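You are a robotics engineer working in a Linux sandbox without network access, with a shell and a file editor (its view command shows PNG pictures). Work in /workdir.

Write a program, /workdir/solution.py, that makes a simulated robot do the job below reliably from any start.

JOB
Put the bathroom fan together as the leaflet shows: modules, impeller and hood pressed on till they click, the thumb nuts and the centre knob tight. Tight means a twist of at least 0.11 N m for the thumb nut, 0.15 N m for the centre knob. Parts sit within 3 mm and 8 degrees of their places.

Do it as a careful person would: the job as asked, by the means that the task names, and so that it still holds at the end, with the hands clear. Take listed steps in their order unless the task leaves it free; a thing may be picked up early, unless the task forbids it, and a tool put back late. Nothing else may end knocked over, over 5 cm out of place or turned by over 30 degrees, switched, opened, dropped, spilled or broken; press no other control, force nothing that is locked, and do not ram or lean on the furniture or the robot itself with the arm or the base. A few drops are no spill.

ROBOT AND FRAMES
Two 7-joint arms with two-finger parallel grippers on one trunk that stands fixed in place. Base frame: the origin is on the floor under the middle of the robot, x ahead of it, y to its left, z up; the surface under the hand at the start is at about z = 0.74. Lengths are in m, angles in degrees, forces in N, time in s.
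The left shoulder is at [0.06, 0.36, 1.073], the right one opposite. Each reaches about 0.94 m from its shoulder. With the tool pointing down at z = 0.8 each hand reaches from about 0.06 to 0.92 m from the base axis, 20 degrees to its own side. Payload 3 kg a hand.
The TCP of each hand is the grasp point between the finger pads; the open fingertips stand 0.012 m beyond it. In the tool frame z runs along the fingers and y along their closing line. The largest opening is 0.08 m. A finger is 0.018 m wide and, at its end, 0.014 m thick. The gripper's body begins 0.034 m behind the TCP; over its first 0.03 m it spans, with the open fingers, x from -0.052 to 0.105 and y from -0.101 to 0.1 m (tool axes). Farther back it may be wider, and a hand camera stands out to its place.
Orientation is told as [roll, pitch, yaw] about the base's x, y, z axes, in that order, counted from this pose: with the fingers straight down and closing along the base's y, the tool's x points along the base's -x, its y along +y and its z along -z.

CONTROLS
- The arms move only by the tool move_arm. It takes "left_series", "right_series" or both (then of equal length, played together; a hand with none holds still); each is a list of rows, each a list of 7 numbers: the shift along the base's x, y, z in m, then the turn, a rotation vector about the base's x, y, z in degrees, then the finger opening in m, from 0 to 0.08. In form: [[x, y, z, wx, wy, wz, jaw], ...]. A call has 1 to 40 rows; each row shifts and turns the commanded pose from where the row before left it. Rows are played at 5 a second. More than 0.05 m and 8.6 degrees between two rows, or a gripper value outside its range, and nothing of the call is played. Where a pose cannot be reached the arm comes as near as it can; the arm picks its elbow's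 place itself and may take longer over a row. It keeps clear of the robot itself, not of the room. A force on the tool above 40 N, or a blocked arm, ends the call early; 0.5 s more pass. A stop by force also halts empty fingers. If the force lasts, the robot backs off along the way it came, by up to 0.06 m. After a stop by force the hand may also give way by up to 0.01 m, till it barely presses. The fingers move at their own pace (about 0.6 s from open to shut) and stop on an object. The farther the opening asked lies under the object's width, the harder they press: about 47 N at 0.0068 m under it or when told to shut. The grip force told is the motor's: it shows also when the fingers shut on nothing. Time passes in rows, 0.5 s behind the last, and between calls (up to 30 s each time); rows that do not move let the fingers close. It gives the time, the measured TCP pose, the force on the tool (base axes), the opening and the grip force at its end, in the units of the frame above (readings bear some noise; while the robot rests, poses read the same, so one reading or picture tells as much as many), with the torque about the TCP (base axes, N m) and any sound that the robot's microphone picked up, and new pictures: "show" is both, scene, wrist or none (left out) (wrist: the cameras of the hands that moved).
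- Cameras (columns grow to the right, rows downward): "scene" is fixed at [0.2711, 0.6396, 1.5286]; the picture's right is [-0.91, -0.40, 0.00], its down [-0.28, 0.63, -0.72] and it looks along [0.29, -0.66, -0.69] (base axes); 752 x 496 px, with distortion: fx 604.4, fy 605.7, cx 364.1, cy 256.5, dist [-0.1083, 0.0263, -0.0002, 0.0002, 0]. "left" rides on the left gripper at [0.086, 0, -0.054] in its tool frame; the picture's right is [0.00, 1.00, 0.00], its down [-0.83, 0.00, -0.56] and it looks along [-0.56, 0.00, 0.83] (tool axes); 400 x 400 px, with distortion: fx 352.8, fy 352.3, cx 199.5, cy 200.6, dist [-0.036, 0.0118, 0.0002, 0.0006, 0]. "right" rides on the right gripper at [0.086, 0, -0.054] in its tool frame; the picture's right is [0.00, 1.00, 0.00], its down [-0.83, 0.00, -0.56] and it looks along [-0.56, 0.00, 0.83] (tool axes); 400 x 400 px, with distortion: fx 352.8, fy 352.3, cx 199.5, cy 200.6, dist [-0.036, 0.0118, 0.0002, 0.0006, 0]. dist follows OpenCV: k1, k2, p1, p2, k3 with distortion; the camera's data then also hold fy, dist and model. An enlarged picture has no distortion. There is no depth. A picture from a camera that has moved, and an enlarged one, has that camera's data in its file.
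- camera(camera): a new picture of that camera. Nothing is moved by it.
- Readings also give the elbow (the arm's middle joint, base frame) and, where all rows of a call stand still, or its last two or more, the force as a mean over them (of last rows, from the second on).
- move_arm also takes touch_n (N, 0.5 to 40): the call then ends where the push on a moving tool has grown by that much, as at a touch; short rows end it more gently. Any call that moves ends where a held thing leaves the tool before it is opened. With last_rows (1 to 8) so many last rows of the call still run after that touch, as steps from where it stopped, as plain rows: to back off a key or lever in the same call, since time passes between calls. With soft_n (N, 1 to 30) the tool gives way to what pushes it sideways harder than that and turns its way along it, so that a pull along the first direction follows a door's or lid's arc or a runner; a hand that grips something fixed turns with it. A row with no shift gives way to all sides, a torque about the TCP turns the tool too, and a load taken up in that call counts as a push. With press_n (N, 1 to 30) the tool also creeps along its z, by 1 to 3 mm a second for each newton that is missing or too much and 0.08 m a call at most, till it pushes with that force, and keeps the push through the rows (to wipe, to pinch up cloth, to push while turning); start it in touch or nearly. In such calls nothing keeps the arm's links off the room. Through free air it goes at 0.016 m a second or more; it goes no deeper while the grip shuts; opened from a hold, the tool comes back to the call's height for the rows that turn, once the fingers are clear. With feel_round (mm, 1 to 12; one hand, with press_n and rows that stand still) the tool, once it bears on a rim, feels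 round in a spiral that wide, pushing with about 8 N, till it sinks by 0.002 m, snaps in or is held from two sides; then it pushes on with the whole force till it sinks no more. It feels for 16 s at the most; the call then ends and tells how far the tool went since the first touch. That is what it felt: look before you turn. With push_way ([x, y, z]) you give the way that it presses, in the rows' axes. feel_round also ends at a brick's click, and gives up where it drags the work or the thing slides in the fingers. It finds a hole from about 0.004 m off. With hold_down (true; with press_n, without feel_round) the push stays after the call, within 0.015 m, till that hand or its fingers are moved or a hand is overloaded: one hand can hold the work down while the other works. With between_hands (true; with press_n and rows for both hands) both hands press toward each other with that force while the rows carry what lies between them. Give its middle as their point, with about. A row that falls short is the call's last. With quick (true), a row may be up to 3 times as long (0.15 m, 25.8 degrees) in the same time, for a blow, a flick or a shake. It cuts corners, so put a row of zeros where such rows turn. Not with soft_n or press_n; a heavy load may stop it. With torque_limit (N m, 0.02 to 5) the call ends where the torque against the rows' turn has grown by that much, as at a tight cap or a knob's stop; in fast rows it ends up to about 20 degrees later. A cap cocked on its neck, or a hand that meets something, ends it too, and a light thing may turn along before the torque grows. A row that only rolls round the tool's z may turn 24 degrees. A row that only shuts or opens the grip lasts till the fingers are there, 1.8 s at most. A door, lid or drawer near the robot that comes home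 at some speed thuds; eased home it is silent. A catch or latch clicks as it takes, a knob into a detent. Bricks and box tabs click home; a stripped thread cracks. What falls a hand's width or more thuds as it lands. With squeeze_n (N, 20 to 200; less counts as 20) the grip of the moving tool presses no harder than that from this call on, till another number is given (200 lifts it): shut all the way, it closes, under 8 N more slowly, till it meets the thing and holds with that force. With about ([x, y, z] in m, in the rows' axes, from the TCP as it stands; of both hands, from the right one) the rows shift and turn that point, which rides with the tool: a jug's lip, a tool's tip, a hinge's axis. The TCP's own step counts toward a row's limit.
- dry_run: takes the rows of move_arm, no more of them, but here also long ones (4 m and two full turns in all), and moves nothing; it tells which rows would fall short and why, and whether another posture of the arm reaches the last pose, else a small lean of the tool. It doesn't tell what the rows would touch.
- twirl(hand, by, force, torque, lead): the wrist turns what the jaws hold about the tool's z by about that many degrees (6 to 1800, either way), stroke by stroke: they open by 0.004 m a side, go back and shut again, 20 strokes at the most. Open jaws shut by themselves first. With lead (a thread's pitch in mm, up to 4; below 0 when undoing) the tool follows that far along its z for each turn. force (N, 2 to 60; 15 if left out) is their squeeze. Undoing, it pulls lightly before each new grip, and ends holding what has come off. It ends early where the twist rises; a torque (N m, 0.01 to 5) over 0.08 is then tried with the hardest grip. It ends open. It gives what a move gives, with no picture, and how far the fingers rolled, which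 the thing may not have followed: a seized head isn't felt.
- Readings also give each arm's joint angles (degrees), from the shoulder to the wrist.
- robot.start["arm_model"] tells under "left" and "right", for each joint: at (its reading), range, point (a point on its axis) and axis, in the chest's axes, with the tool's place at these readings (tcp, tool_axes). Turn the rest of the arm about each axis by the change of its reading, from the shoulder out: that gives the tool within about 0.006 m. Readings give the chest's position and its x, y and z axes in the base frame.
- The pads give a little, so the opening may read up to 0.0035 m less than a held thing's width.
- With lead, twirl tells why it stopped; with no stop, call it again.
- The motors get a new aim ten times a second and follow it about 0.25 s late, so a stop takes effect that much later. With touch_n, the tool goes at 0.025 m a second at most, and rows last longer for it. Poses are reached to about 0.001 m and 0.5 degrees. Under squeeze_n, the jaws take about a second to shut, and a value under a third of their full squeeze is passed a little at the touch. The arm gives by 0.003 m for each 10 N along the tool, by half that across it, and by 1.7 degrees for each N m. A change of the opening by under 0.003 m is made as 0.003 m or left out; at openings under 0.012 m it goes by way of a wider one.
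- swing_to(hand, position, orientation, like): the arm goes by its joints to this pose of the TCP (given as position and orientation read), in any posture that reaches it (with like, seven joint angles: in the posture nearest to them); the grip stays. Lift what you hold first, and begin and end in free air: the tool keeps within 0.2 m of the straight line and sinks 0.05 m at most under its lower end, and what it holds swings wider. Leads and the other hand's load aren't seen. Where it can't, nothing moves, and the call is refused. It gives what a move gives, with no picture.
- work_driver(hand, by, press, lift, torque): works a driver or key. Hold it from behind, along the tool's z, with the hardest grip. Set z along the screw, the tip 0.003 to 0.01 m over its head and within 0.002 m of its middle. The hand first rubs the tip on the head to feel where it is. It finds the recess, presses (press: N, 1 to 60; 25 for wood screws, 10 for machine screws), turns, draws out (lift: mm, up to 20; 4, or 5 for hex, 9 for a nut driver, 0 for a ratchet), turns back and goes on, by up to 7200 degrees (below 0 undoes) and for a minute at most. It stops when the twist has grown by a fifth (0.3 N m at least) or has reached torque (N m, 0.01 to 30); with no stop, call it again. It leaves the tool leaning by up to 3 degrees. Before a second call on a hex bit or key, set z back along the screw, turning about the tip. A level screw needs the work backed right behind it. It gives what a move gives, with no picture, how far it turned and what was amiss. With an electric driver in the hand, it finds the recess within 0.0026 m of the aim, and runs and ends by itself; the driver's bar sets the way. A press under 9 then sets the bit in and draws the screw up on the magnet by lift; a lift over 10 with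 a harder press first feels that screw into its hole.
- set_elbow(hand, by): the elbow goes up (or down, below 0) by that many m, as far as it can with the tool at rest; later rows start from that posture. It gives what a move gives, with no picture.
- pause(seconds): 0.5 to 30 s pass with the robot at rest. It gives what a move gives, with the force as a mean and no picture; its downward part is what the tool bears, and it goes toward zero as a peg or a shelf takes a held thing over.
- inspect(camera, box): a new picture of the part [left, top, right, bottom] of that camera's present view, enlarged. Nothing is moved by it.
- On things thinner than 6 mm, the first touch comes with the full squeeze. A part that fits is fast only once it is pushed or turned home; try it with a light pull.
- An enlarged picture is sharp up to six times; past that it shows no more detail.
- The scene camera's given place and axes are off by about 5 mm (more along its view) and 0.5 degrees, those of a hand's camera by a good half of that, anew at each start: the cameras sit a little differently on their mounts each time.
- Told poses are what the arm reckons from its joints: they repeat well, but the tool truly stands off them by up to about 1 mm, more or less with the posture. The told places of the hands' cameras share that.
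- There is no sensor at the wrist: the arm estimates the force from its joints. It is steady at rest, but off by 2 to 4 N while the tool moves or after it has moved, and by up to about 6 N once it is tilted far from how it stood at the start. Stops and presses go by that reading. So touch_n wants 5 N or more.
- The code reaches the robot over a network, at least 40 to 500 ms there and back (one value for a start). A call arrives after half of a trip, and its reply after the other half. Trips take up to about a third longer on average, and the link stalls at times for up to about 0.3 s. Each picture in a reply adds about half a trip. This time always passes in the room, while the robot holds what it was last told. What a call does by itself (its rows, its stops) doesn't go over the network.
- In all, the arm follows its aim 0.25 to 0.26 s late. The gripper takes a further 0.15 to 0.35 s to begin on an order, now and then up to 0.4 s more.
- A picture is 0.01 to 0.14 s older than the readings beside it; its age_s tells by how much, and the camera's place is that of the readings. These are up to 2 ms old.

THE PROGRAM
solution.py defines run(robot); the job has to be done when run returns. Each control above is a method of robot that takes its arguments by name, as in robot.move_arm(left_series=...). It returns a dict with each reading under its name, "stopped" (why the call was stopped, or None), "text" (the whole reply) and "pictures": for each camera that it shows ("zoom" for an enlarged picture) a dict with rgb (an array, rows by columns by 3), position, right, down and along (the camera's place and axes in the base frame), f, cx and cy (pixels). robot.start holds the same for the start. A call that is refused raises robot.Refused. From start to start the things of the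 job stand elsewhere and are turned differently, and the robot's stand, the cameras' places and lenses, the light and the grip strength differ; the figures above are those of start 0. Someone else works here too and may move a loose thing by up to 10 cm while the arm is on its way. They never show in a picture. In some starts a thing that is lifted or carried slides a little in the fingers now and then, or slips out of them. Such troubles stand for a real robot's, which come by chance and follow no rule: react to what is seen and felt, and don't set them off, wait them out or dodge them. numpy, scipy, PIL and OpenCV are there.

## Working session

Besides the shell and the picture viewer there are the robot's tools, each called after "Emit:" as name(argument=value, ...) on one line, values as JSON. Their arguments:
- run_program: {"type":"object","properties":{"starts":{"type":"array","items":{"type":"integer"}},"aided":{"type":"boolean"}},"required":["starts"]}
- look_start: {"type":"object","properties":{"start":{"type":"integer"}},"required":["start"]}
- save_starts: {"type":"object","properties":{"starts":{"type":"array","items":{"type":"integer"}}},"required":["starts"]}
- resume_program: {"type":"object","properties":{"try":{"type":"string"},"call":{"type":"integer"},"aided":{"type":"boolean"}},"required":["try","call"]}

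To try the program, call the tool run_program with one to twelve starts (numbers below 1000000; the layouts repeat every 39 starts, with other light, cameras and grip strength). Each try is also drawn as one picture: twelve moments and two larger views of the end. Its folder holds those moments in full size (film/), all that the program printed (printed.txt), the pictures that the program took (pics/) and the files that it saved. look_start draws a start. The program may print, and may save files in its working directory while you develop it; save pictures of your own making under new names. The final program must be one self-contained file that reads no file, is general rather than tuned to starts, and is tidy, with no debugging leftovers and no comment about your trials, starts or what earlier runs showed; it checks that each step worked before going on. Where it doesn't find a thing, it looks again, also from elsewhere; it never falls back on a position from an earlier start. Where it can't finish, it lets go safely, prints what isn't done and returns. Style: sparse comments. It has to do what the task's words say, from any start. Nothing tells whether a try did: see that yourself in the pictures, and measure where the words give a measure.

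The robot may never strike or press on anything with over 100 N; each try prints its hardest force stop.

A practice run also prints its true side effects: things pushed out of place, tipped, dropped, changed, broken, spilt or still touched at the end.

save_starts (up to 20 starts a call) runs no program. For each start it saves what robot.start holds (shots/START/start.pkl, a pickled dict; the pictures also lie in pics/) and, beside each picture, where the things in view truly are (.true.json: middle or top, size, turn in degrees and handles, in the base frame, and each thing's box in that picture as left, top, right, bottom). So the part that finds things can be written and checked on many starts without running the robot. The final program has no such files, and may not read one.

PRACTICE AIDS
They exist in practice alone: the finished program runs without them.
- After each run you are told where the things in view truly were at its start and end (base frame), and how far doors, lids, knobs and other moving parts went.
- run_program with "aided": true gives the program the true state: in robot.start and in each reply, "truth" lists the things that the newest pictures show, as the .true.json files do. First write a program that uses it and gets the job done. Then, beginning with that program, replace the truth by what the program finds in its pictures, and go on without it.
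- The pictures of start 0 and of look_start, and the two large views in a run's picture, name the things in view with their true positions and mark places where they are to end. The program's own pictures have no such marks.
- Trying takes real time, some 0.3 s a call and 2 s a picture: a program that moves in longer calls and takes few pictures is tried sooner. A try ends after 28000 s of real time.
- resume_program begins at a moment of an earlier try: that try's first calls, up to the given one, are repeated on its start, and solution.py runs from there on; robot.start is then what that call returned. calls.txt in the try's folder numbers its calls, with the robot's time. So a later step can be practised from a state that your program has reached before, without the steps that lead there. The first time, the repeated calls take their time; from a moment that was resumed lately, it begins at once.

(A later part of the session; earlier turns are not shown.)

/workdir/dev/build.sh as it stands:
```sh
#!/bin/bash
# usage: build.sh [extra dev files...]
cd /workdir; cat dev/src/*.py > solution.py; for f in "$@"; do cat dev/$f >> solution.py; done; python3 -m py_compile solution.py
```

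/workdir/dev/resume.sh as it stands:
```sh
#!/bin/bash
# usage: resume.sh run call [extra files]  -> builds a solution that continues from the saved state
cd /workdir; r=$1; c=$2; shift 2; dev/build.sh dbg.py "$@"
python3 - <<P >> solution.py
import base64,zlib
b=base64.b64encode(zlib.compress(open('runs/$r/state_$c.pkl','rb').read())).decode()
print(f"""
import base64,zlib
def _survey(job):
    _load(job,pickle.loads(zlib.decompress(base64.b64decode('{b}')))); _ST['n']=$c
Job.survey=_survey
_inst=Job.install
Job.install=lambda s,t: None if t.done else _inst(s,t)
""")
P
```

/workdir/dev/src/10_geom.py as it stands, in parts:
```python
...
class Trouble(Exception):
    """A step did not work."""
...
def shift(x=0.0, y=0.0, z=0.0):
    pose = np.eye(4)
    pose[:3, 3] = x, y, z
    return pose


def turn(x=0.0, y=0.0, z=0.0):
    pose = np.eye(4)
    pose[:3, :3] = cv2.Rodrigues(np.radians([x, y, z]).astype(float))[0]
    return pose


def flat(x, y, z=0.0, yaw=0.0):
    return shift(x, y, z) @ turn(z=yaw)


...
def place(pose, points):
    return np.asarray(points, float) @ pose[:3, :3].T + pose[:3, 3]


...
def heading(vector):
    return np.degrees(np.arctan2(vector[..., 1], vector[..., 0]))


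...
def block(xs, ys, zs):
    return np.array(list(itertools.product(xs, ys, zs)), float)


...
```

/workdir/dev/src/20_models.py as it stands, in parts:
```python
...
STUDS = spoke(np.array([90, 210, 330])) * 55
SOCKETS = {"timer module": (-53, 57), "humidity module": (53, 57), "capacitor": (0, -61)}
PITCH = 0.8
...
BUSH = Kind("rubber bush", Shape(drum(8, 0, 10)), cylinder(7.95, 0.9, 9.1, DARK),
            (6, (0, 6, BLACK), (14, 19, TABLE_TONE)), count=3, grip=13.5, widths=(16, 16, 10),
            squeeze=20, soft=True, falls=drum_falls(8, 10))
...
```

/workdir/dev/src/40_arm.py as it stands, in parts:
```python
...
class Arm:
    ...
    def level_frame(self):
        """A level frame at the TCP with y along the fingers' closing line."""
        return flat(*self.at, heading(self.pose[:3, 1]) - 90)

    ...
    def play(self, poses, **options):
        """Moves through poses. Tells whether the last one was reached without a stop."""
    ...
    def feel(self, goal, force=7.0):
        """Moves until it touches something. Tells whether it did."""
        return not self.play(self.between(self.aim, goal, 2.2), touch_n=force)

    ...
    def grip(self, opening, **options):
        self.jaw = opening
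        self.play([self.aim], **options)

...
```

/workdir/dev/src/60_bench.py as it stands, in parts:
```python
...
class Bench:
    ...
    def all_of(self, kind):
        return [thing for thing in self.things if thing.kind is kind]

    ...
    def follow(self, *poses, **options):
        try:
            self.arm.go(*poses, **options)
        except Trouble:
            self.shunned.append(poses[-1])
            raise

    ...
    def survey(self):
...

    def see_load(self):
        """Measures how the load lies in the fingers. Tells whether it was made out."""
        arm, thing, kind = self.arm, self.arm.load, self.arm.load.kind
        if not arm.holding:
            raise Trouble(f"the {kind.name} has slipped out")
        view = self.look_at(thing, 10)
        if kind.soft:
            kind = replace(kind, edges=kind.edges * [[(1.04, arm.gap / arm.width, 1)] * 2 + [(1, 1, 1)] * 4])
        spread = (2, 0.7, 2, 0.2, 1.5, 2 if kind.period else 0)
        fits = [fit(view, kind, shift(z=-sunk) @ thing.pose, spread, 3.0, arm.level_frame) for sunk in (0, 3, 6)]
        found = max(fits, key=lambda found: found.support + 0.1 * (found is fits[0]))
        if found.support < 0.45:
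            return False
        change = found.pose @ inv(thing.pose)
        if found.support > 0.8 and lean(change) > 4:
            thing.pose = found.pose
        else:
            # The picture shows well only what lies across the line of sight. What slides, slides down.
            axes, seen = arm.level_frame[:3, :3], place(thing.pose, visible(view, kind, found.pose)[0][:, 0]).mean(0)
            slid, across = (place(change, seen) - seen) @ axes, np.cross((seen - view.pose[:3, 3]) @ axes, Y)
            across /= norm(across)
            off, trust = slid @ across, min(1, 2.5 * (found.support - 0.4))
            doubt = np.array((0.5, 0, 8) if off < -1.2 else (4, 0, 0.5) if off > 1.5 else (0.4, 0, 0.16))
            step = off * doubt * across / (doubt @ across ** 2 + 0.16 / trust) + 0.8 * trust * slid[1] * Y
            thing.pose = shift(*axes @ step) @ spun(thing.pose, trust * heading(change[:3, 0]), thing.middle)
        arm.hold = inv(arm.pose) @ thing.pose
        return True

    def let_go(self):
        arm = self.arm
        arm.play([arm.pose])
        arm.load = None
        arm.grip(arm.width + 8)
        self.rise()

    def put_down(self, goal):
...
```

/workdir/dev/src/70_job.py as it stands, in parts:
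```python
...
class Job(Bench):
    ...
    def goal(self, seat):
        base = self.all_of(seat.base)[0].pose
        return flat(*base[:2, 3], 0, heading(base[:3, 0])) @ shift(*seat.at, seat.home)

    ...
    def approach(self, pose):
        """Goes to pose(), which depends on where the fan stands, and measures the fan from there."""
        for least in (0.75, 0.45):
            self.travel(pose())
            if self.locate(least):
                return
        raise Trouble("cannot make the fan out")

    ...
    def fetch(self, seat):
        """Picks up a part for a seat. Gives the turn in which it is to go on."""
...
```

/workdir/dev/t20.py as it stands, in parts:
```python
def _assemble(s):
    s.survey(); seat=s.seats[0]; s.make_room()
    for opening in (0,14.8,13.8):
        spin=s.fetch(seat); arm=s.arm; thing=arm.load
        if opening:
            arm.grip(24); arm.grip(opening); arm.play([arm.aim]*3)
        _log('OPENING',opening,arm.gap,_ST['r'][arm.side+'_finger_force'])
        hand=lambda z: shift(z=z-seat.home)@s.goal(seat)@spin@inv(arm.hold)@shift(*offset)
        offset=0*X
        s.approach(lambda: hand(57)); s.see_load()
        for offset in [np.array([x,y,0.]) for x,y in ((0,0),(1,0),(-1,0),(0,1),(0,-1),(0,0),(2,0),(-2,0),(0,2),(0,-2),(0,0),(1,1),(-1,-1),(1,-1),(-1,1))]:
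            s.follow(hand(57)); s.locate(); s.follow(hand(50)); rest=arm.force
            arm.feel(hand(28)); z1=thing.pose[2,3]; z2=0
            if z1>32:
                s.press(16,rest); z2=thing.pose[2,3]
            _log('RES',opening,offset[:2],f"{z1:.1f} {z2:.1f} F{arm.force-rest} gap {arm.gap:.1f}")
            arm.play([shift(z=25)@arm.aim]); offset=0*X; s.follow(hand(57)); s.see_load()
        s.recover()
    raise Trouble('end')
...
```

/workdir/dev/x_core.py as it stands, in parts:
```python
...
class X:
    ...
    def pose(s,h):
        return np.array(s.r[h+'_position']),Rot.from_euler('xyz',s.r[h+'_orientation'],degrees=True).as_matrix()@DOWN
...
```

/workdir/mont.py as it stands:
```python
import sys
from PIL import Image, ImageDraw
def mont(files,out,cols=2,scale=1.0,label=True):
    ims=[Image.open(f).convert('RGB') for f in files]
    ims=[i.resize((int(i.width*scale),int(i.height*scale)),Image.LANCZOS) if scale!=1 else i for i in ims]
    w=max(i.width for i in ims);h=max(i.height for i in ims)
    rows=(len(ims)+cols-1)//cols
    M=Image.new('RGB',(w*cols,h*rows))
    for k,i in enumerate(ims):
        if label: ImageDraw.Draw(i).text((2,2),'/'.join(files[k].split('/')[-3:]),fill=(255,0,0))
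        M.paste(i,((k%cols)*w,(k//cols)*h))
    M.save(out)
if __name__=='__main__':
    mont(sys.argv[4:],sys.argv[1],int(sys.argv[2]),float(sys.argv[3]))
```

```bash
cd /workdir; python3 mont.py tmp/m.png 4 0.8 runs/042_start55/x_0154_see_load_bush.jpg runs/042_start55/x_0164_see_load_bush.jpg runs/042_start55/x_0209_see_load_bush.jpg runs/042_start55/x_0236_see_load_bush.jpg runs/042_start69/x_0079_see_load_bush.jpg runs/042_start69/x_0089_see_load_bush.jpg runs/042_start77/x_0403_see_load_module.jpg runs/042_start77/x_0458_see_load_module.jpg; n=$(grep -n "insert the .* does not go on" runs/042_start77/log.txt | head -1 | cut -d: -f1); sed -n "$((n-64)),$((n+28))p" runs/042_start77/log.txt | grep "see_load h\|feel\|insert\|see hum\|back pl" | sed 's/raw\[[^]]*\]//; s/see_load //; s/^ *[0-9.]* //; s/  */ /g; s/hold.*//; s/True//g; s/humidity module//' | cut -c1-70 | paste - - - | head -20
```

```text
#398 see  0.67/60 [588.9 58.5 0. ] y-60 l0 err[-0.1 -1.5 0. ] tilt0	#400 insert r[ 652.2 -173.1 37.6] y85 t0	#402 see back plate 0.84/103 [ 599.5 -115. -0. ] y-95 l0 err[-0.5 -1. 
#403  0.46/68 [ 651.5 -174.5 30.5] y-93 l0 err[-0.5 -2.5 -3.5] tilt0	#405 feel  off[0.5 0.4] z 46.8 part 14.5 F[-0.3 -0.2 1.4] gap 21.2	#407 see back plate 0.91/103 [ 599.1 -115.1 -0. ] y-95 l0 err[ 0.1 -1.
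#408  0.63/70 [ 650.9 -173.3 30.7] y-95 l0 err[-0.2 -0.2 -0.3] tilt0	#410 feel  off[0.1 0.2] z 46.6 part 12.0 F[-0.2 0.3 0.5] gap 21.2	#412 see back plate 0.90/103 [ 599.1 -115. -0. ] y-94 l0 err[ 0.1 -1. 
#413  0.42/69 [ 650.9 -176.8 28.3] y-95 l0 err[-0.2 -2.8 -6.7] tilt0	#415 feel  off[ 0.1 -0.1] z 49.6 part 15.0 F[-0.4 0.9 1.6] gap 21.2	#417 see back plate 0.88/106 [ 599.1 -115. -0. ] y-95 l0 err[ 0.1 -1. 
#418  0.32/68 [ 650.5 -173.5 26.9] y-94 l0 err[-0.5 -2.5 -6.1] tilt0	#420 feel  off[-0.2 -0. ] z 45.9 part 11.3 F[-0.8 0. -0.9] gap 21.2	#422 see back plate 0.88/112 [ 598. -115. -0.] y-95 l0 err[-0. -1. 0.5
#423  0.33/69 [ 649.3 -174.9 27.5] y-94 l1 err[-0.7 -2.7 -6.5] tilt1	#425 feel  off[ 0.2 -0.3] z 49.7 part 15.1 F[-0.5 0. 1.4] gap 21.2	#427 see back plate 0.94/113 [ 597.8 -114.9 -0. ] y-95 l0 err[-0.2 -0.
#428  0.49/69 [ 649.9 -173.7 29.5] y-93 l0 err[-1.2 -2.6 -3.5] tilt1	#430 feel  off[0.3 0. ] z 46.9 part 12.3 F[-0.9 -0.2 1.6] gap 21.2	#432 see back plate 0.97/107 [ 598.1 -115. -0. ] y-94 l0 err[ 0.1 -1. 
#433  0.43/69 [ 647.5 -174. 29.8] y-93 l0 err[-0.5 -2. -3.2] tilt0	#435 feel  off[0.2 0.5] z 49.8 part 15.2 F[-0.5 0.4 0.5] gap 21.2	#437 see back plate 0.90/111 [ 597.8 -115.1 -0. ] y-94 l0 err[-0.2 -1.
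#438  0.42/69 [ 650.2 -175.4 29.8] y-94 l0 err[-0.9 -2.4 -3.2] tilt1	#440 feel  off[-0.3 0.5] z 49.6 part 15.0 F[-0.1 -0.3 2. ] gap 21.2	#442 see back plate 0.91/106 [ 597.2 -118.5 -0. ] y-96 l0 err[ 0.2 -0.
#443  0.43/69 [ 648. -177.1 29.3] y-94 l0 err[-1. -3.1 -3.7] tilt0	#445 feel  off[-0.3 -0.2] z 49.8 part 15.2 F[0. 0.9 0.6] gap 21.2	#447 see back plate 0.89/108 [ 597.2 -118.4 -0. ] y-96 l0 err[ 0.2 -0.
#448  0.38/69 [ 648.7 -176.9 29.4] y-95 l1 err[-0.4 -2. -3.6] tilt0	#450 feel  off[0.4 0.5] z 49.6 part 15.0 F[-0.4 0.3 1.9] gap 21.2	#452 see back plate 0.92/106 [ 597.3 -118.3 -0. ] y-96 l0 err[ 0.3 -0.
#453  0.39/69 [ 646.7 -177.4 30. ] y-95 l0 err[-0.3 -2.4 -3. ] tilt0	#455 feel  off[-0.2 0.5] z 49.6 part 15.0 F[-0.1 0.1 2. ] gap 21.2	#457 see back plate 0.92/110 [ 597.1 -118.1 -0. ] y-96 l0 err[ 0.1 -0.
#458  0.46/69 [ 647.9 -180.7 29.7] y-95 l0 err[-1.1 -2.8 -3.3] tilt0	#460 feel  off[-0.5 -0.4] z 49.6 part 15.0 F[-0.8 0.4 1.4] gap 21.2	#460 !! insert the  does not go on
#463  0.36/69 [590. 57.2 11.8] y-89 l0 err[-0. -2.8 -3.2] tilt0	#464 feel  off[ 0.8 -0.1] z 35.4 part 0.8 F[-0.7 0. 1.5] gap 21.2	#468 see  0.52/60 [589.5 59.1 0. ] y-90 l0 err[-0.5 -0.9 0. ] tilt0
#470 see  0.67/60 [589.6 59.2 0. ] y-90 l0 err[-0.4 -0.8 0. ] tilt0	#472 insert r[ 648.6 -176.1 38.2] y84 t0	#474 see back plate 0.88/104 [ 597.5 -118.5 -0. ] y-96 l0 err[ 0.5 -0.
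#475  0.41/69 [ 648.5 -178. 28.1] y-96 l0 err[-0.5 -2.9 -5.9] tilt0	#477 feel  off[0.5 0.1] z 44.6 part 11.7 F[-0.9 0.5 0.4] gap 21.2	#486 see back plate 0.95/172 [ 597. -119. -0.] y-96 l0 err[-0. -1. 0.5
```

View /workdir/tmp/m.png

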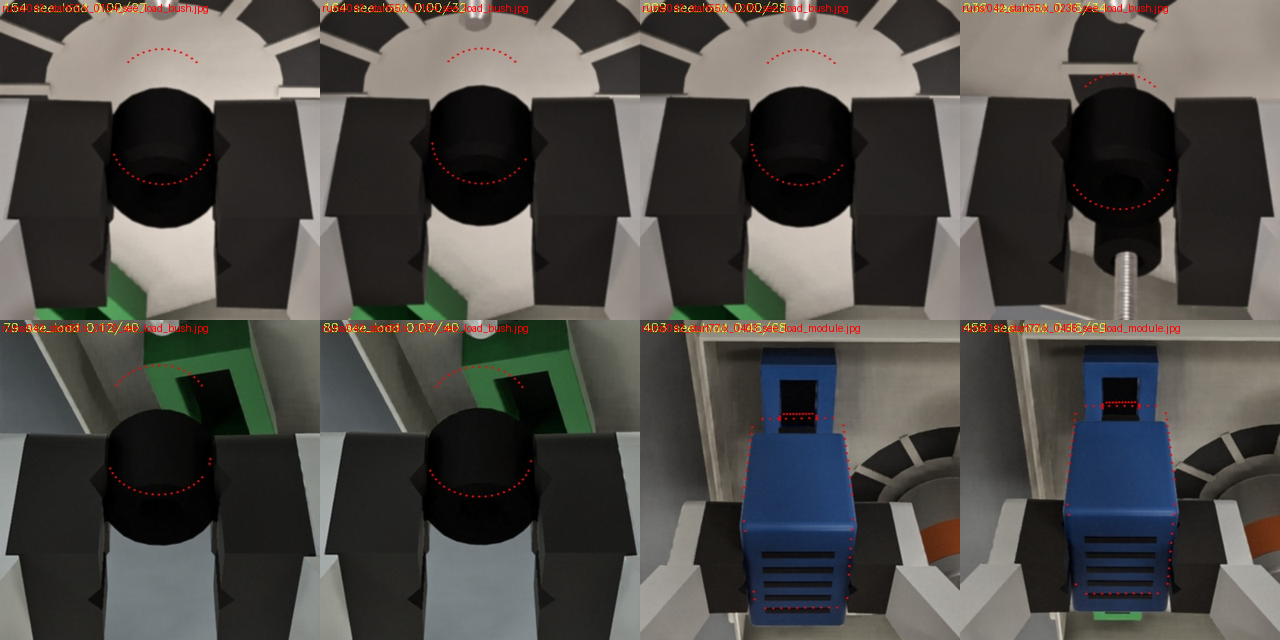

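```bash
cd /workdir; ls runs/042_start55/state_1*; cat > dev/t23.py <<'E'

def _assemble(s):
    s.survey(); _ST['n']=154
    arm=s.arm=s.arms[1]; arm.aim=arm.pose; arm.jaw=0; arm.width=16
    seat=[t for t in s.seats if not t.done][0]; thing=[t for t in s.all_of(BUSH) if not t.mounted][0]
    thing.pose=flat(*place(arm.pose,(0.15,0.2,13.7)),heading(arm.level_frame[:3,0])); arm.load=thing; arm.hold=inv(arm.pose)@thing.pose
    spin=turn(z=heading(thing.pose[:3,0])-heading(s.goal(seat)[:3,0]))
    rng=np.random.default_rng(0)
    def hand(z): return shift(z=z-seat.home)@s.goal(seat)@spin@inv(arm.hold)@shift(*off)
    for phase in (0,1):
        if phase:
            off=0*X; s.follow(hand(60)); arm.grip(14.6); arm.play([arm.aim]*4)
        G=block(np.arange(-1.5,1.6,.75),np.arange(-1.5,1.6,.75),[0]); rng.shuffle(G)
        for off in G:
            s.approach(lambda:hand(57)); s.follow(hand(55)); arm.feel(hand(29))
            d=place(inv(arm.pose),place(s.goal(seat),(0,0,27)))-arm.hold[:3,3]
            print(phase,'stud in hand',d[:2].round(1),'z',thing.pose[2,3].round(1),'gap',round(arm.gap,1),'F',arm.force)
    raise Trouble('end')
Job.assemble=_assemble
E
grep -n "========" runs/042_start55/log.txt | head -4; dev/resume.sh 042_start55 $(ls runs/042_start55/state_1* | sed 's/.*state_//; s/.pkl//' | sort -n | awk '$1<154' | tail -1) t23.py
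```

```text
runs/042_start55/state_146.pkl
50:  88.2 #73  install ======== rubber bush
69: 136.0 #99  install ======== rubber bush
113: 196.3 #146  install ======== rubber bush
186: 294.0 #219  install ======== rubber bush
```

Emit:
resume_program(try="042_start55", call=154)

```text
start 55: the program ran to its end; ended at 317 s after 71 calls; force stops 0; side effects: wr fan back is still touched; picture: runs/043_start55/film.png
truly, at the start (base frame, m): fan back plate middle [0.671, -0.103, 0.758], turned -98.0 degrees; rubber bush middle [0.536, -0.04, 0.745], turned 178.0 degrees; rubber bush middle [0.566, 0.201, 0.745], turned -74.0 degrees; rubber bush middle [0.783, 0.295, 0.745], turned -130.0 degrees; fan motor middle [0.731, 0.112, 0.769], turned 50.0 degrees; capacitor middle [0.524, -0.099, 0.757], turned 19.0 degrees; filter mat middle [0.835, -0.503, 0.748], turned 168.0 degrees; front disc middle [0.536, -0.345, 0.748], turned 6.0 degrees; thumb nut middle [0.553, 0.085, 0.746], turned -71.0 degrees; thumb nut middle [0.789, 0.402, 0.746], turned -132.0 degrees; thumb nut middle [0.815, -0.062, 0.746], turned -96.0 degrees; impeller middle [0.7, 0.262, 0.753], turned -97.0 degrees; timer module middle [0.614, 0.375, 0.751], turned -41.0 degrees; humidity module middle [0.576, 0.268, 0.751], turned 92.0 degrees; fan hood middle [0.73, -0.317, 0.801], turned -93.0 degrees; centre knob middle [0.567, -0.486, 0.749], turned -62.0 degrees
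truly, at the end (base frame, m): fan back plate middle [0.651, -0.526, 0.922], turned -135.0 degrees; fan motor middle [0.731, 0.112, 0.769], turned 50.0 degrees; capacitor middle [0.524, -0.099, 0.757], turned 19.0 degrees; front disc middle [0.536, -0.345, 0.748], turned 6.0 degrees; thumb nut middle [0.553, 0.085, 0.746], turned -71.0 degrees; thumb nut middle [0.789, 0.402, 0.746], turned -132.0 degrees; thumb nut middle [0.815, -0.062, 0.746], turned -96.0 degrees; impeller middle [0.7, 0.262, 0.753], turned -97.0 degrees; timer module middle [0.614, 0.375, 0.751], turned -41.0 degrees; humidity module middle [0.576, 0.268, 0.751], turned 92.0 degrees; fan hood middle [0.739, -0.321, 0.801], turned -90.0 degrees; centre knob middle [0.567, -0.486, 0.749], turned -62.0 degrees
0 stud in hand [-0.9 -2.2] z 37.3 gap 12.3 F [ 0.  -3.5 -1.1]
0 stud in hand [ 3.  -1.2] z 37.1 gap 12.3 F [-0.7 -1.3 -1.4]
0 stud in hand [0.  1.6] z 37.1 gap 12.3 F [-0.5 -2.8  0.6]
0 stud in hand [-0.2  0. ] z 28.5 gap 14.0 F [ 1.2 -2.1 -0.2]
0 stud in hand [-0.9 -2.1] z 37.0 gap 14.3 F [-0.4 -2.2 -0.7]
0 stud in hand [ 2.3 -0.1] z 37.2 gap 14.3 F [ 0.  -1.8 -1.1]
0 stud in hand [-1.9 -0.1] z 28.5 gap 14.3 F [-1.4 -2.6 -0.5]
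0 stud in hand [0.5 1.1] z 36.2 gap 14.3 F [ 0.  -2.4 -0.9]
0 stud in hand [-0.5  0.9] z 28.6 gap 14.3 F [-0.8 -0.4 -1.3]
0 stud in hand [-1.9  0.3] z 28.8 gap 14.3 F [-0.2 -1.6 -1.2]
0 stud in hand [ 1.4 -0. ] z 37.0 gap 14.3 F [-1.2 -0.2 -1.9]
0 stud in hand [-2.2  0.6] z 37.0 gap 14.3 F [ 0.3 -2.6 -0.1]
0 stud in hand [1.8 0.4] z 36.5 gap 14.3 F [ 1.1 -2.3 -2.3]
0 stud in hand [1.3 1.9] z 36.9 gap 14.3 F [ 2.2 -1.1  0.2]
0 stud in hand [-1.7  1.3] z 36.7 gap 14.3 F [ 0.  -0.3 -0.4]
0 stud in hand [-0.4 -0.1] z 28.4 gap 9.0 F [ 1.6 -0.8  2.3]
cannot find the fan
not done: ['rubber bush', 'motor', 'thumb nut', 'thumb nut', 'thumb nut', 'humidity module', 'timer module', 'capacitor', 'impeller', 'hood', 'filter mat', 'front disc', 'centre knob']
```

```bash
cd /workdir; cat > dev/t23.py <<'E'

def _assemble(s):
    s.survey(); _ST['n']=154
    arm=s.arm=s.arms[1]; arm.aim=arm.pose; arm.jaw=0; arm.width=16
    seat=[t for t in s.seats if not t.done][0]; thing=[t for t in s.all_of(BUSH) if not t.mounted][0]
    home=thing.pose
    thing.pose=flat(*place(arm.pose,(0.15,0.2,13.7)),heading(arm.level_frame[:3,0])); arm.load=thing; arm.hold=inv(arm.pose)@thing.pose
    rng=np.random.default_rng(0)
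    s.put_down(flat(*home[:3,3],heading(thing.pose[:3,0])))
    g=Arm.grip
    Arm.grip=lambda a,o,**k: g(a,14.6 if o==0 else o,**k)
    spin=s.fetch(seat); arm=s.arm; thing=arm.load
    print('gap',arm.gap,'force',_ST['r'][arm.side+'_finger_force'])
    def hand(z): return shift(z=z-seat.home)@s.goal(seat)@spin@inv(arm.hold)@shift(*off)
    G=block(np.arange(-1.6,1.7,.8),np.arange(-1.6,1.7,.8),[0]); rng.shuffle(G)
    for off in [*G,*G[:10]/2]:
        s.approach(lambda:hand(57)); s.see_load(); s.follow(hand(55)); arm.feel(hand(34))
        d=place(inv(arm.pose),place(s.goal(seat),(0,0,27)))-arm.hold[:3,3]
        print(d[:2].round(1),'IN' if thing.pose[2,3]<35 else '--',thing.pose[2,3].round(1),'gap',round(arm.gap,1),arm.hold[2,3].round(1),_ST['r'][arm.side+'_finger_force'])
    s.let_go()
    raise Trouble('end')
Job.assemble=_assemble
E
dev/resume.sh 042_start55 146 t23.py
```

```text
(no output)
```

Emit:
resume_program(try="042_start55", call=154)

```text
start 55: the program ran to its end; ended at 436 s after 192 calls; force stops 0; side effects: none; picture: runs/044_start55/film.png
truly, at the start (base frame, m): fan back plate middle [0.671, -0.103, 0.758], turned -98.0 degrees; rubber bush middle [0.536, -0.04, 0.745], turned 178.0 degrees; rubber bush middle [0.566, 0.201, 0.745], turned -74.0 degrees; rubber bush middle [0.783, 0.295, 0.745], turned -130.0 degrees; fan motor middle [0.731, 0.112, 0.769], turned 50.0 degrees; capacitor middle [0.524, -0.099, 0.757], turned 19.0 degrees; filter mat middle [0.835, -0.503, 0.748], turned 168.0 degrees; front disc middle [0.536, -0.345, 0.748], turned 6.0 degrees; thumb nut middle [0.553, 0.085, 0.746], turned -71.0 degrees; thumb nut middle [0.789, 0.402, 0.746], turned -132.0 degrees; thumb nut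 middle [0.815, -0.062, 0.746], turned -96.0 degrees; impeller middle [0.7, 0.262, 0.753], turned -97.0 degrees; timer module middle [0.614, 0.375, 0.751], turned -41.0 degrees; humidity module middle [0.576, 0.268, 0.751], turned 92.0 degrees; fan hood middle [0.73, -0.317, 0.801], turned -93.0 degrees; centre knob middle [0.567, -0.486, 0.749], turned -62.0 degrees
truly, at the end (base frame, m): fan back plate middle [0.654, -0.055, 0.758], turned -98.0 degrees; rubber bush middle [0.553, -0.02, 0.745], turned 70.0 degrees; rubber bush middle [0.708, -0.063, 0.755], turned 7.0 degrees; rubber bush middle [0.633, -0.004, 0.755], turned -138.0 degrees; fan motor middle [0.731, 0.112, 0.769], turned 50.0 degrees; capacitor middle [0.524, -0.099, 0.757], turned 19.0 degrees; filter mat middle [0.835, -0.503, 0.748], turned 168.0 degrees; front disc middle [0.536, -0.345, 0.748], turned 6.0 degrees; thumb nut middle [0.553, 0.085, 0.746], turned -71.0 degrees; thumb nut middle [0.789, 0.402, 0.746], turned -132.0 degrees; thumb nut middle [0.815, -0.062, 0.746], turned -96.0 degrees; impeller middle [0.7, 0.262, 0.753], turned -97.0 degrees; timer module middle [0.614, 0.375, 0.751], turned -41.0 degrees; humidity module middle [0.576, 0.268, 0.751], turned 92.0 degrees; fan hood middle [0.73, -0.317, 0.801], turned -93.0 degrees; centre knob middle [0.567, -0.486, 0.749], turned -62.0 degrees
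gap 14.8 force 0.7
[ 0.8 -2. ] IN 34.0 gap 14.3 14.9 0.0
[ 2.8 -1.7] IN 33.7 gap 14.3 14.9 0.0
[0.8 2.1] IN 34.0 gap 14.3 14.9 0.0
[1.2 0.8] IN 33.5 gap 14.3 14.9 0.0
[-0.4 -1.6] IN 34.3 gap 14.3 14.9 0.1
[ 2.5 -0.4] IN 33.4 gap 14.3 14.9 0.1
[-0.2 -1.2] IN 34.4 gap 14.3 14.9 0.0
[1.5 1. ] IN 33.9 gap 14.3 14.9 0.1
[-0.3  0.8] IN 34.5 gap 14.3 14.9 0.0
[-1.3 -0.7] -- 35.1 gap 14.3 14.9 0.0
[ 2.1 -1.3] IN 34.1 gap 14.3 14.9 0.1
[-1.4  0.4] IN 34.3 gap 14.3 14.9 0.1
[ 1.  -0.4] IN 34.2 gap 14.3 14.9 0.0
[2.  1.7] IN 33.7 gap 14.3 14.9 0.0
[-1.2  1.6] IN 34.3 gap 14.3 14.9 0.0
[0.6 0.5] IN 34.3 gap 14.3 14.9 0.1
[-0.4 -0.8] IN 34.7 gap 14.3 14.9 0.0
[ 0.2 -1.2] IN 34.2 gap 14.3 14.9 0.1
[ 1.7 -0.1] IN 33.6 gap 14.3 14.9 0.0
[1.7 1.8] IN 33.9 gap 14.3 14.9 0.0
[ 0.4 -0.5] IN 34.1 gap 14.3 14.9 0.0
[ 0.4 -1.8] IN 34.2 gap 14.3 14.9 0.2
[ 1.5 -2.3] IN 34.2 gap 14.3 14.9 0.2
[2.7 0.9] IN 32.8 gap 14.3 14.9 0.1
[-0.8  2.1] IN 34.2 gap 14.3 14.9 0.0
[0.4 0. ] IN 33.7 gap 14.3 14.9 0.1
[ 1.5 -0.8] IN 33.3 gap 14.3 14.9 0.0
[1.1 0.3] IN 33.9 gap 14.3 14.9 0.1
[0.5 0.3] IN 33.3 gap 14.3 14.9 0.1
[ 0.2 -0.8] IN 34.0 gap 14.3 14.9 0.1
[1.7 0. ] IN 33.9 gap 14.3 14.9 0.2
[-0.2 -0.7] IN 34.4 gap 14.3 14.9 0.0
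[1.7 0.5] IN 33.7 gap 14.3 14.9 0.0
[0.8 0.1] IN 33.8 gap 14.3 14.9 0.2
[0.1 0.2] IN 34.4 gap 14.3 14.9 0.0
end
not done: ['rubber bush', 'motor', 'thumb nut', 'thumb nut', 'thumb nut', 'humidity module', 'timer module', 'capacitor', 'impeller', 'hood', 'filter mat', 'front disc', 'centre knob']
```

```bash
cd /workdir; sed -i 's/g(a,14.6 if/g(a,12.6 if/; s/\[\*G,\*G\[:10\]\/2\]/[*G[:16],*G[:8]\/2]/' dev/t23.py; dev/resume.sh 042_start55 146 t23.py
```

```text
(no output)
```

Emit:
resume_program(try="042_start55", call=154)

```text
start 55: the program ran to its end; ended at 381 s after 137 calls; force stops 0; side effects: none; picture: runs/045_start55/film.png
truly, at the start (base frame, m): fan back plate middle [0.671, -0.103, 0.758], turned -98.0 degrees; rubber bush middle [0.536, -0.04, 0.745], turned 178.0 degrees; rubber bush middle [0.566, 0.201, 0.745], turned -74.0 degrees; rubber bush middle [0.783, 0.295, 0.745], turned -130.0 degrees; fan motor middle [0.731, 0.112, 0.769], turned 50.0 degrees; capacitor middle [0.524, -0.099, 0.757], turned 19.0 degrees; filter mat middle [0.835, -0.503, 0.748], turned 168.0 degrees; front disc middle [0.536, -0.345, 0.748], turned 6.0 degrees; thumb nut middle [0.553, 0.085, 0.746], turned -71.0 degrees; thumb nut middle [0.789, 0.402, 0.746], turned -132.0 degrees; thumb nut middle [0.815, -0.062, 0.746], turned -96.0 degrees; impeller middle [0.7, 0.262, 0.753], turned -97.0 degrees; timer module middle [0.614, 0.375, 0.751], turned -41.0 degrees; humidity module middle [0.576, 0.268, 0.751], turned 92.0 degrees; fan hood middle [0.73, -0.317, 0.801], turned -93.0 degrees; centre knob middle [0.567, -0.486, 0.749], turned -62.0 degrees
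truly, at the end (base frame, m): fan back plate middle [0.653, -0.056, 0.758], turned -98.0 degrees; rubber bush middle [0.619, -0.099, 0.755], turned -63.0 degrees; rubber bush middle [0.708, -0.063, 0.755], turned 6.0 degrees; rubber bush middle [0.633, -0.005, 0.755], turned -139.0 degrees; fan motor middle [0.731, 0.112, 0.769], turned 50.0 degrees; capacitor middle [0.524, -0.099, 0.757], turned 19.0 degrees; filter mat middle [0.835, -0.503, 0.748], turned 168.0 degrees; front disc middle [0.536, -0.345, 0.748], turned 6.0 degrees; thumb nut middle [0.553, 0.085, 0.746], turned -71.0 degrees; thumb nut middle [0.789, 0.402, 0.746], turned -132.0 degrees; thumb nut middle [0.815, -0.062, 0.746], turned -96.0 degrees; impeller middle [0.7, 0.262, 0.753], turned -97.0 degrees; timer module middle [0.614, 0.375, 0.751], turned -41.0 degrees; humidity module middle [0.576, 0.268, 0.751], turned 92.0 degrees; fan hood middle [0.73, -0.317, 0.801], turned -93.0 degrees; centre knob middle [0.567, -0.486, 0.749], turned -62.0 degrees
gap 11.2 force 38.3
[-0.5 -1.3] -- 37.0 gap 10.9 14.4 39.1
[ 1.5 -2. ] -- 37.1 gap 10.9 14.4 39.2
[-0.1  2. ] -- 37.1 gap 10.9 14.4 38.9
[0.5 0.4] -- 36.5 gap 10.9 14.3 39.5
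[-1.2 -1.8] -- 37.2 gap 10.9 14.3 38.4
[1.5 0.4] -- 37.1 gap 10.9 14.3 39.3
[-0.7 -0.9] IN 33.6 gap 10.9 14.3 38.8
[0.9 0.3] -- 36.7 gap 10.9 14.3 38.8
[-0.4  0.7] -- 36.6 gap 10.9 14.3 39.3
[-0.3  0.4] -- 36.1 gap 10.9 14.3 38.8
[ 1.1 -1.5] -- 37.2 gap 10.9 14.3 38.8
[-0.8  1.6] -- 36.9 gap 10.9 14.3 39.1
[ 1.2 -1.3] -- 36.8 gap 10.9 14.3 39.2
[0.8 1.8] -- 37.0 gap 10.9 14.3 39.7
[-0.9  1.2] -- 36.9 gap 10.9 14.3 39.2
[ 0.3 -0.2] IN 34.6 gap 10.9 14.3 38.7
[ 0.2 -0.9] IN 34.1 gap 10.9 14.3 39.2
[ 0.3 -0.8] -- 37.1 gap 10.9 14.3 39.3
[0.4 0.8] -- 36.7 gap 10.9 14.3 39.0
[0.1 0.5] -- 37.0 gap 10.9 14.3 39.0
[-0.7 -0.8] -- 37.2 gap 10.9 14.3 39.0
[0.8 0.1] -- 36.7 gap 10.9 14.3 39.4
[-0.6 -0.5] IN 33.9 gap 10.9 14.3 39.3
[0.2 0.1] -- 36.4 gap 10.9 14.3 38.4
end
not done: ['rubber bush', 'motor', 'thumb nut', 'thumb nut', 'thumb nut', 'humidity module', 'timer module', 'capacitor', 'impeller', 'hood', 'filter mat', 'front disc', 'centre knob']
```

```bash
cd /workdir; n=$(grep -n "ferry thumb nut" runs/042_start69/log.txt | head -1 | cut -d: -f1); sed -n "$n,$((n+400))p" runs/042_start69/log.txt | grep -v "identify .* 0\.[0-4]\|ERR\|scan\|locate\|back plate" | sed 's/^ *[0-9.]* //; s/  */ /g' | cut -c1-120 | head -52; grep -c "ferry thumb nut" runs/042_start69/log.txt
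```

```text
#402 ferry thumb nut [619.8 81.9 10. ] y-90 l90
#402 take_hold thumb nut l[613.8 81.8 18.5] y-90 t0 cost 507
#404 see thumb nut 0.43/58 [619.9 83.1 10. ] y-85 l90 err[-0. 0.5 1. ] tilt90
#404 seek thumb nut
#407 rummage thumb nut
#417 identify thumb nut 0.73/41 [658.7 -24.7 14. ] y-67 l90 err[-18.8 48. -15. ] tilt0
#421 see thumb nut 0.73/63 [619.9 82.2 10. ] y-90 l90 err[-0.1 0.2 1. ] tilt90
#421 take_hold False
#421 ferry thumb nut [619.9 82.2 10. ] y-90 l90
#421 take_hold thumb nut l[613.9 82.2 18.5] y-90 t0 cost 507
#423 see thumb nut 0.41/58 [620.2 83.2 10. ] y-84 l90 err[0.2 0.5 1. ] tilt90
#423 seek thumb nut
#426 rummage thumb nut
#436 identify thumb nut 0.73/41 [658.5 -24.4 14. ] y-67 l90 err[-19. 48.3 -15. ] tilt0
#439 identify thumb nut 0.67/51 [721.6 -2.4 14. ] y133 l90 err[ 14. -9.2 -15. ] tilt0
#441 see thumb nut 0.75/63 [619.8 82.2 10. ] y-90 l90 err[-0.2 0.1 1. ] tilt90
#441 take_hold False
#441 ferry thumb nut [619.8 82.2 10. ] y-90 l90
#441 take_hold thumb nut l[613.8 82.1 18.5] y-90 t0 cost 507
#443 see thumb nut 0.43/58 [620.1 83.2 10. ] y-84 l90 err[0.1 0.6 1. ] tilt90
#443 seek thumb nut
#446 rummage thumb nut
#456 identify thumb nut 0.81/27 [658.7 -24.2 14. ] y-67 l90 err[-18.9 48.5 -15. ] tilt0
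#460 see thumb nut 0.75/63 [619.8 82.1 10. ] y-90 l90 err[-0.2 0. 1. ] tilt90
#460 take_hold False
#460 ferry thumb nut [619.8 82.1 10. ] y-90 l90
#460 take_hold thumb nut l[613.8 82. 18.5] y-90 t0 cost 507
#462 see thumb nut 0.45/58 [620.3 82.9 10. ] y-84 l90 err[0.3 0.3 1. ] tilt90
#462 seek thumb nut
#465 rummage thumb nut
#475 identify thumb nut 0.73/41 [658.7 -24.8 14. ] y-67 l90 err[-18.9 47.9 -15. ] tilt0
#479 see thumb nut 0.71/63 [619.7 82. 10. ] y-90 l90 err[-0.3 0. 1. ] tilt90
#479 take_hold False
#479 ferry thumb nut [619.7 82. 10. ] y-90 l90
#479 take_hold thumb nut l[613.7 82. 18.5] y-90 t0 cost 507
#481 see thumb nut 0.45/58 [620.2 83.2 10. ] y-84 l90 err[0.2 0.5 1. ] tilt90
#481 seek thumb nut
#484 rummage thumb nut
#494 identify thumb nut 0.78/27 [658.9 -24.8 14. ] y-67 l90 err[-18.6 47.9 -15. ] tilt0
#498 see thumb nut 0.75/63 [619.9 82.2 10. ] y-90 l90 err[-0.1 0.2 1. ] tilt90
#498 take_hold False
#498 ferry thumb nut [619.9 82.2 10. ] y-90 l90
#498 take_hold thumb nut l[613.9 82.2 18.5] y-90 t0 cost 507
#500 see thumb nut 0.43/58 [620.1 83.1 10. ] y-84 l90 err[0.1 0.5 1. ] tilt90
#500 seek thumb nut
#503 rummage thumb nut
#513 identify thumb nut 0.79/34 [658.5 -24. 14. ] y-67 l90 err[-19. 48.7 -15. ] tilt0
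#517 see thumb nut 0.81/63 [620. 82.2 10. ] y-90 l90 err[-0. 0.2 1. ] tilt90
#517 take_hold False
#517 ferry thumb nut [620. 82.2 10. ] y-90 l90
#517 take_hold thumb nut l[614. 82.2 18.5] y-90 t0 cost 507
#519 see thumb nut 0.43/58 [619.9 83.1 10. ] y-84 l90 err[-0. 0.4 1. ] tilt90
15
```

```bash
cd /workdir; n=$(grep -n "ferry thumb nut" runs/042_start69/log.txt | tail -3 | head -1 | cut -d: -f1); sed -n "$n,$((n+75))p" runs/042_start69/log.txt | grep -v "identify .* 0\.[0-4]\|scan\|locate\|back plate" | sed 's/^ *[0-9.]* //; s/  */ /g; s/raw\[[^]]*\]//' | cut -c1-120 | head -30; python3 mont.py tmp/m.png 4 0.8 runs/042_start69/x_0404_see_nut.jpg runs/042_start69/x_0421_see_nut.jpg runs/042_start69/x_0417_identify_nut.jpg runs/042_start73/x_0197_identify_nut.jpg runs/040_start9/x_0269_see_capacitor.jpg runs/040_start9/x_0281_see_capacitor.jpg $(ls runs/040_start9/x_02[45]*identify_capacitor.jpg | tail -1) runs/042_start66/x_0404_see_module.jpg
```

```text
#634 ferry thumb nut [619.6 82. 10. ] y-90 l90
#634 take_hold thumb nut l[613.6 82. 18.5] y-90 t0 cost 507
#636 see thumb nut 0.41/58 [620. 83. 10.] y-84 l90 err[0. 0.4 1. ] tilt90
#636 seek thumb nut
#639 rummage thumb nut
#641 identify thumb nut 0.80/83 [619.9 81.5 10. ] y-95 l90 err[-0.1 0. 1. ] tilt90
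#642 identify thumb nut 0.78/83 [619.9 81.5 10. ] y-95 l90 err[-0.1 0. 1. ] tilt90
#649 identify thumb nut 0.75/40 [658.8 -24.7 14. ] y-67 l90 err[-18.8 48. -15. ] tilt0
#653 see thumb nut 0.71/63 [619.8 81.9 10. ] y-90 l90 err[-0.2 -0.1 1. ] tilt90
#653 take_hold False
#653 ferry thumb nut [619.8 81.9 10. ] y-90 l90
#653 take_hold thumb nut l[613.8 81.9 18.5] y-90 t0 cost 507
#655 see thumb nut 0.48/58 [620.1 83.1 10. ] y-84 l90 err[0.1 0.5 1. ] tilt90
#657 take_hold True hold [-0.1 6. 8.4] gap 11.8 J[ 65 52 -40 106 49 41 -87]
#657 put_down l[700. 170. 18.4] y-59 t0
#659 see_load thumb nut 0.35/63 [703.8 173.6 20.7] y-60 l90 err[-2.4 1.5 -4.3] tilt90
#659 see_load True ERR nut prior[-0.7 -0.4 0.9]  used[-0.3 -0.8 1. ] hold [-0.3 6. 8.3] gap 11.8
#660 feel False off[0. 0.2] z 18.2 part 9.9 F[-2. 1. 5.4] gap 11.8
#664 see thumb nut 0.53/58 [705.3 172.9 10. ] y-53 l90 err[-0.5 0.3 1. ] tilt90
#664 ferry thumb nut [705.3 172.9 10. ] y-53 l90
#664 take_hold thumb nut l[697. 166.6 17.4] y37 t15 cost 50
#666 see thumb nut 0.94/82 [705.3 171.6 10. ] y-58 l90 err[-0.8 -0.6 1. ] tilt90
#668 take_hold True hold [-8.2 0. 9.3] gap 17.7 J[ 69 69 -55 100 66 39 18]
#668 put_down l[702.3 173. 17.4] y52 t45
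#670 see_load thumb nut 0.54/63 [701.1 172.6 10.5] y-38 l31 err[ 0.2 0.2 -9.3] tilt30
#670 see_load True ERR nut prior[ 0.5 -1.2 0.7]  used[-0.5 -1. 0.6] hold [-7.9 0. 9.7] gap 17.7
#671 feel True off[0.9 0. ] z 18.3 part 5.8 F[-2.2 2.5 1.6] gap 17.7
#675 see thumb nut 0.48/83 [703.6 174.1 5. ] y-38 l30 err[-0.2 0.7 4.2] tilt0
#675 take_hold thumb nut l[703. 173.3 20.7] y-120 t15 cost 11
#677 see thumb nut 0.40/82 [704.8 176.2 5. ] y-38 l30 err[0.9 2.8 4.2] tilt0Traceback (most recent call last):
  File "/workdir/mont.py", line 14, in <module>
    mont(sys.argv[4:],sys.argv[1],int(sys.argv[2]),float(sys.argv[3]))
    ~~~~^^^^^^^^^^^^^^^^^^^^^^^^^^^^^^^^^^^^^^^^^^^^^^^^^^^^^^^^^^^^^^
  File "/workdir/mont.py", line 4, in mont
    ims=[Image.open(f).convert('RGB') for f in files]
         ~~~~~~~~~~^^^
    fp = builtins.open(filename, "rb")
FileNotFoundError: [Errno 2] No such file or directory: 'runs/040_start9/x_0269_see_capacitor.jpg'
```

View /workdir/tmp/m.png

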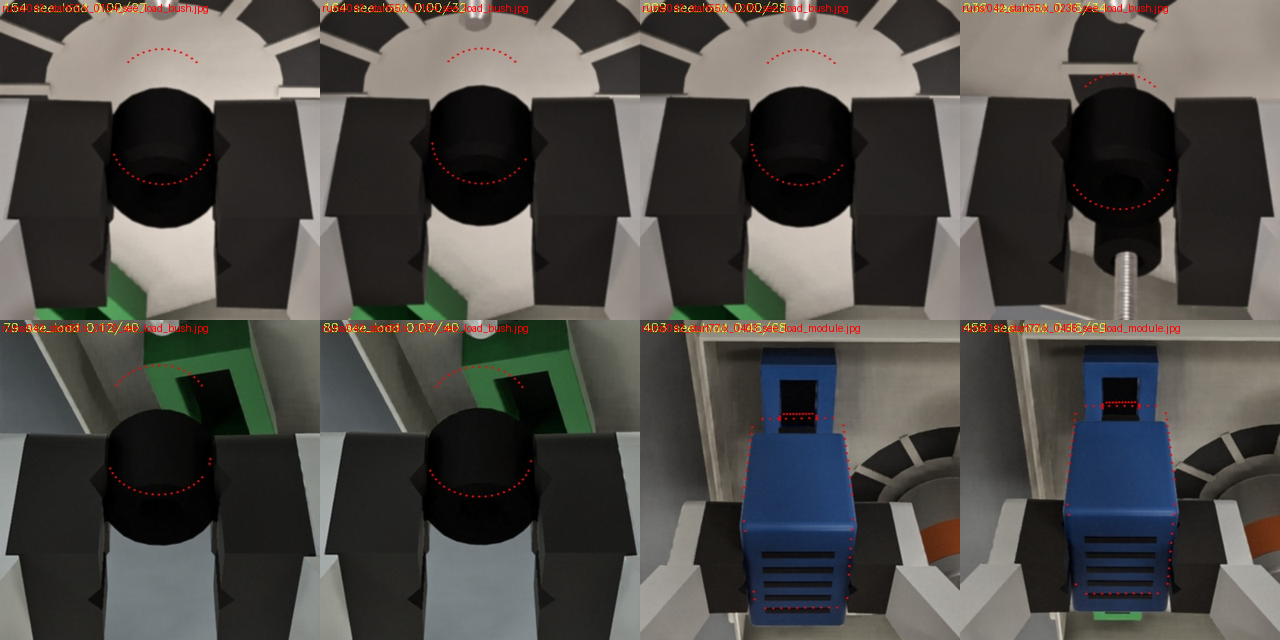

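```bash
cd /workdir; ls runs/040_start9/ | grep "x_02[4-8].*capac" | tr '\n' ' '; python3 mont.py tmp/m.png 4 0.8 runs/042_start69/x_0404_see_nut.jpg runs/042_start69/x_0421_see_nut.jpg runs/042_start69/x_0417_identify_nut.jpg runs/042_start73/x_0197_identify_nut.jpg $(ls runs/040_start9/x_02[5-8]*see_capacitor.jpg | head -3) runs/042_start66/x_0404_see_module.jpg
```

```text
x_0246_identify_capacitor.jpg x_0247_identify_capacitor.jpg x_0248_identify_capacitor.jpg x_0249_identify_capacitor.jpg x_0250_identify_capacitor.jpg x_0251_identify_capacitor.jpg x_0252_identify_capacitor.jpg x_0253_identify_capacitor.jpg x_0256_see_capacitor.jpg x_0260_see_load_capacitor.jpg x_0265_see_capacitor.jpg x_0268_identify_capacitor.jpg x_0271_see_capacitor.jpg x_0275_see_load_capacitor.jpg x_0280_see_capacitor.jpg 
```

View /workdir/tmp/m.png

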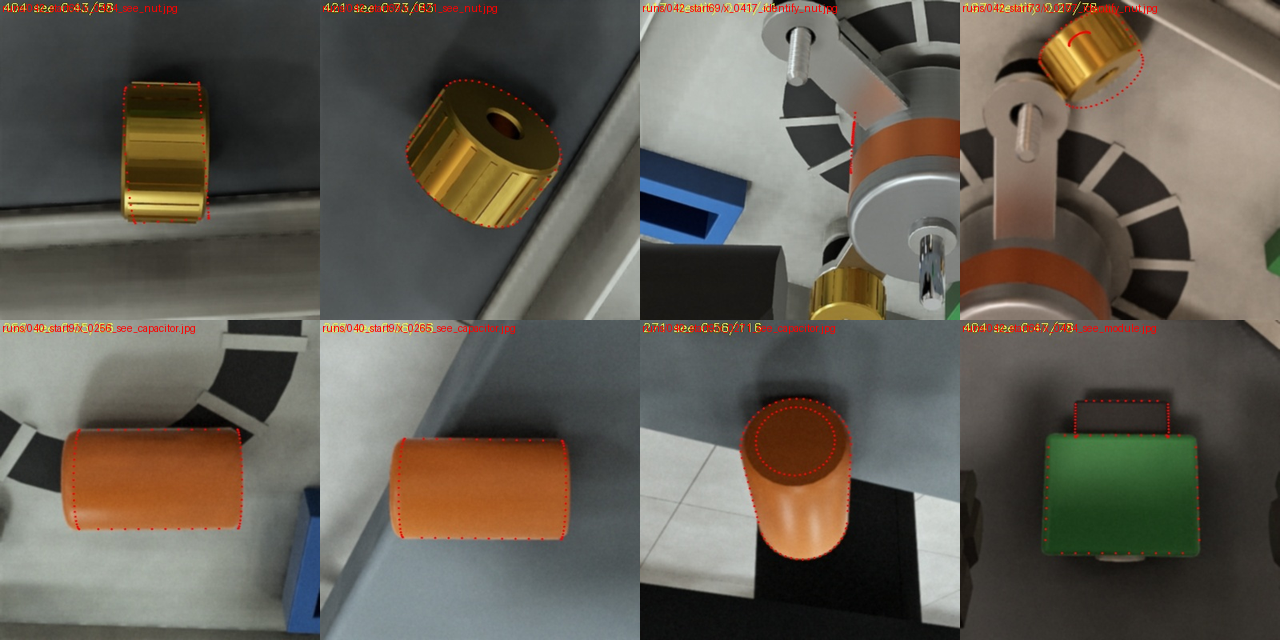

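```bash
cd /workdir; sed -n 1,25p tmp/hold.py | cut -c1-220; ls runs/042_start73/pics | sed -n 200,204p; ls runs/037_start13/x_*knob* | tail -8; python3 mont.py tmp/m.png 4 0.8 runs/042_start66/x_0520_see_mat.jpg $(ls runs/042_start66/x_*_see_knob.jpg | head -1) $(ls runs/042_start66/x_*see_load_knob.jpg | head -1) $(ls runs/042_start66/x_*identify_knob.jpg | tail -1) $(ls runs/042_start66/x_*_see_impeller.jpg | head -1) $(ls runs/042_start66/x_*_see_disc.jpg | head -1) $(ls runs/042_start66/x_*_see_motor.jpg | head -1) $(ls runs/042_start66/x_*_see_bush.jpg | head -1)
```

```text
exec(open('/workdir/dev/off.py').read())
def pics(run):
    calls=[l.split() for l in open(f'/workdir/runs/{run}/calls.txt') if l.split()[0].isdigit()]
    ins=[int(c[0]) for c in calls if c[3]=='inspect']; fs=sorted(glob.glob(f'/workdir/runs/{run}/pics/*zoom.png'),key=lambda f:int(f.split('/')[-1].split('_')[0])); assert len(ins)==len(fs),(len(ins),len(fs)); return dic
arr=lambda s:np.array([*map(float,s.replace(',',' ').split())])
import functools
@functools.lru_cache(None)
def seat(run,side):
    st=pickle.load(open(f'/workdir/shots/{run.split("start")[1]}/start.pkl','rb'))
    a=Arm(type('R',(),{'start':st}),side); return inv(a.pose)@View(st['pictures'][side],np.eye(4),[]).told
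def loads(run):
    """first in-hand picture after each grip: call, kind, view, hand, prior pose, gap, prior error"""
    P=pics(run); L=open(f'/workdir/runs/{run}/log.txt').read().split('\n'); M={}; first=False
    for l in L:
        if m:=re.search(r'calibrate (\w+) \[(.*?)\] \[(.*?)\]',l): M[m[1]]=nudge(np.r_[arr(m[2]),arr(m[3])])
        if m:=re.search(r'take_hold (.*) ([lr])\[',l): side={'l':'left','r':'right'}[m[2]]; kind=BYNAME[m[1]]
        if m:=re.search(r'take_hold True hold \[(.*?)\]',l): hold=arr(m[1]); first=True
        if m:=re.search(r'see_load .*\] y(-?\d+) l(\d+)',l): yaw,ln=float(m[1]),float(m[2])
        if (m:=re.search(r'#(\d+) .*ERR \w+ prior\[(.*?)\].* gap (\S+)',l)) and first:
            first=False
            if ln>10: continue
            v=View(loadpic(P[int(m[1])]),M[side],[]); hand=v.told@inv(seat(run,side)); gap=float(m[3]); v.blockers=[(Shape(*fingers(gap)),hand)]
            yield int(m[1]),kind,v,hand,flat(*place(hand,hold),heading(hand[:3,1])-90 if kind.soft else yaw),gap,arr(m[2])
RUNS=[r.split('/')[-1] for r in sorted(glob.glob('/workdir/runs/037_*'))]
def sees(run,name):
252_zoom.png
254_zoom.json
254_zoom.png
256_zoom.json
256_zoom.png
runs/037_start13/x_1053_identify_knob.jpg
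runs/037_start13/x_1054_identify_knob.jpg
runs/037_start13/x_1057_identify_knob.jpg
runs/037_start13/x_1058_identify_knob.jpg
runs/037_start13/x_1061_identify_knob.jpg
runs/037_start13/x_1062_identify_knob.jpg
runs/037_start13/x_1065_identify_knob.jpg
runs/037_start13/x_1066_identify_knob.jpg
```

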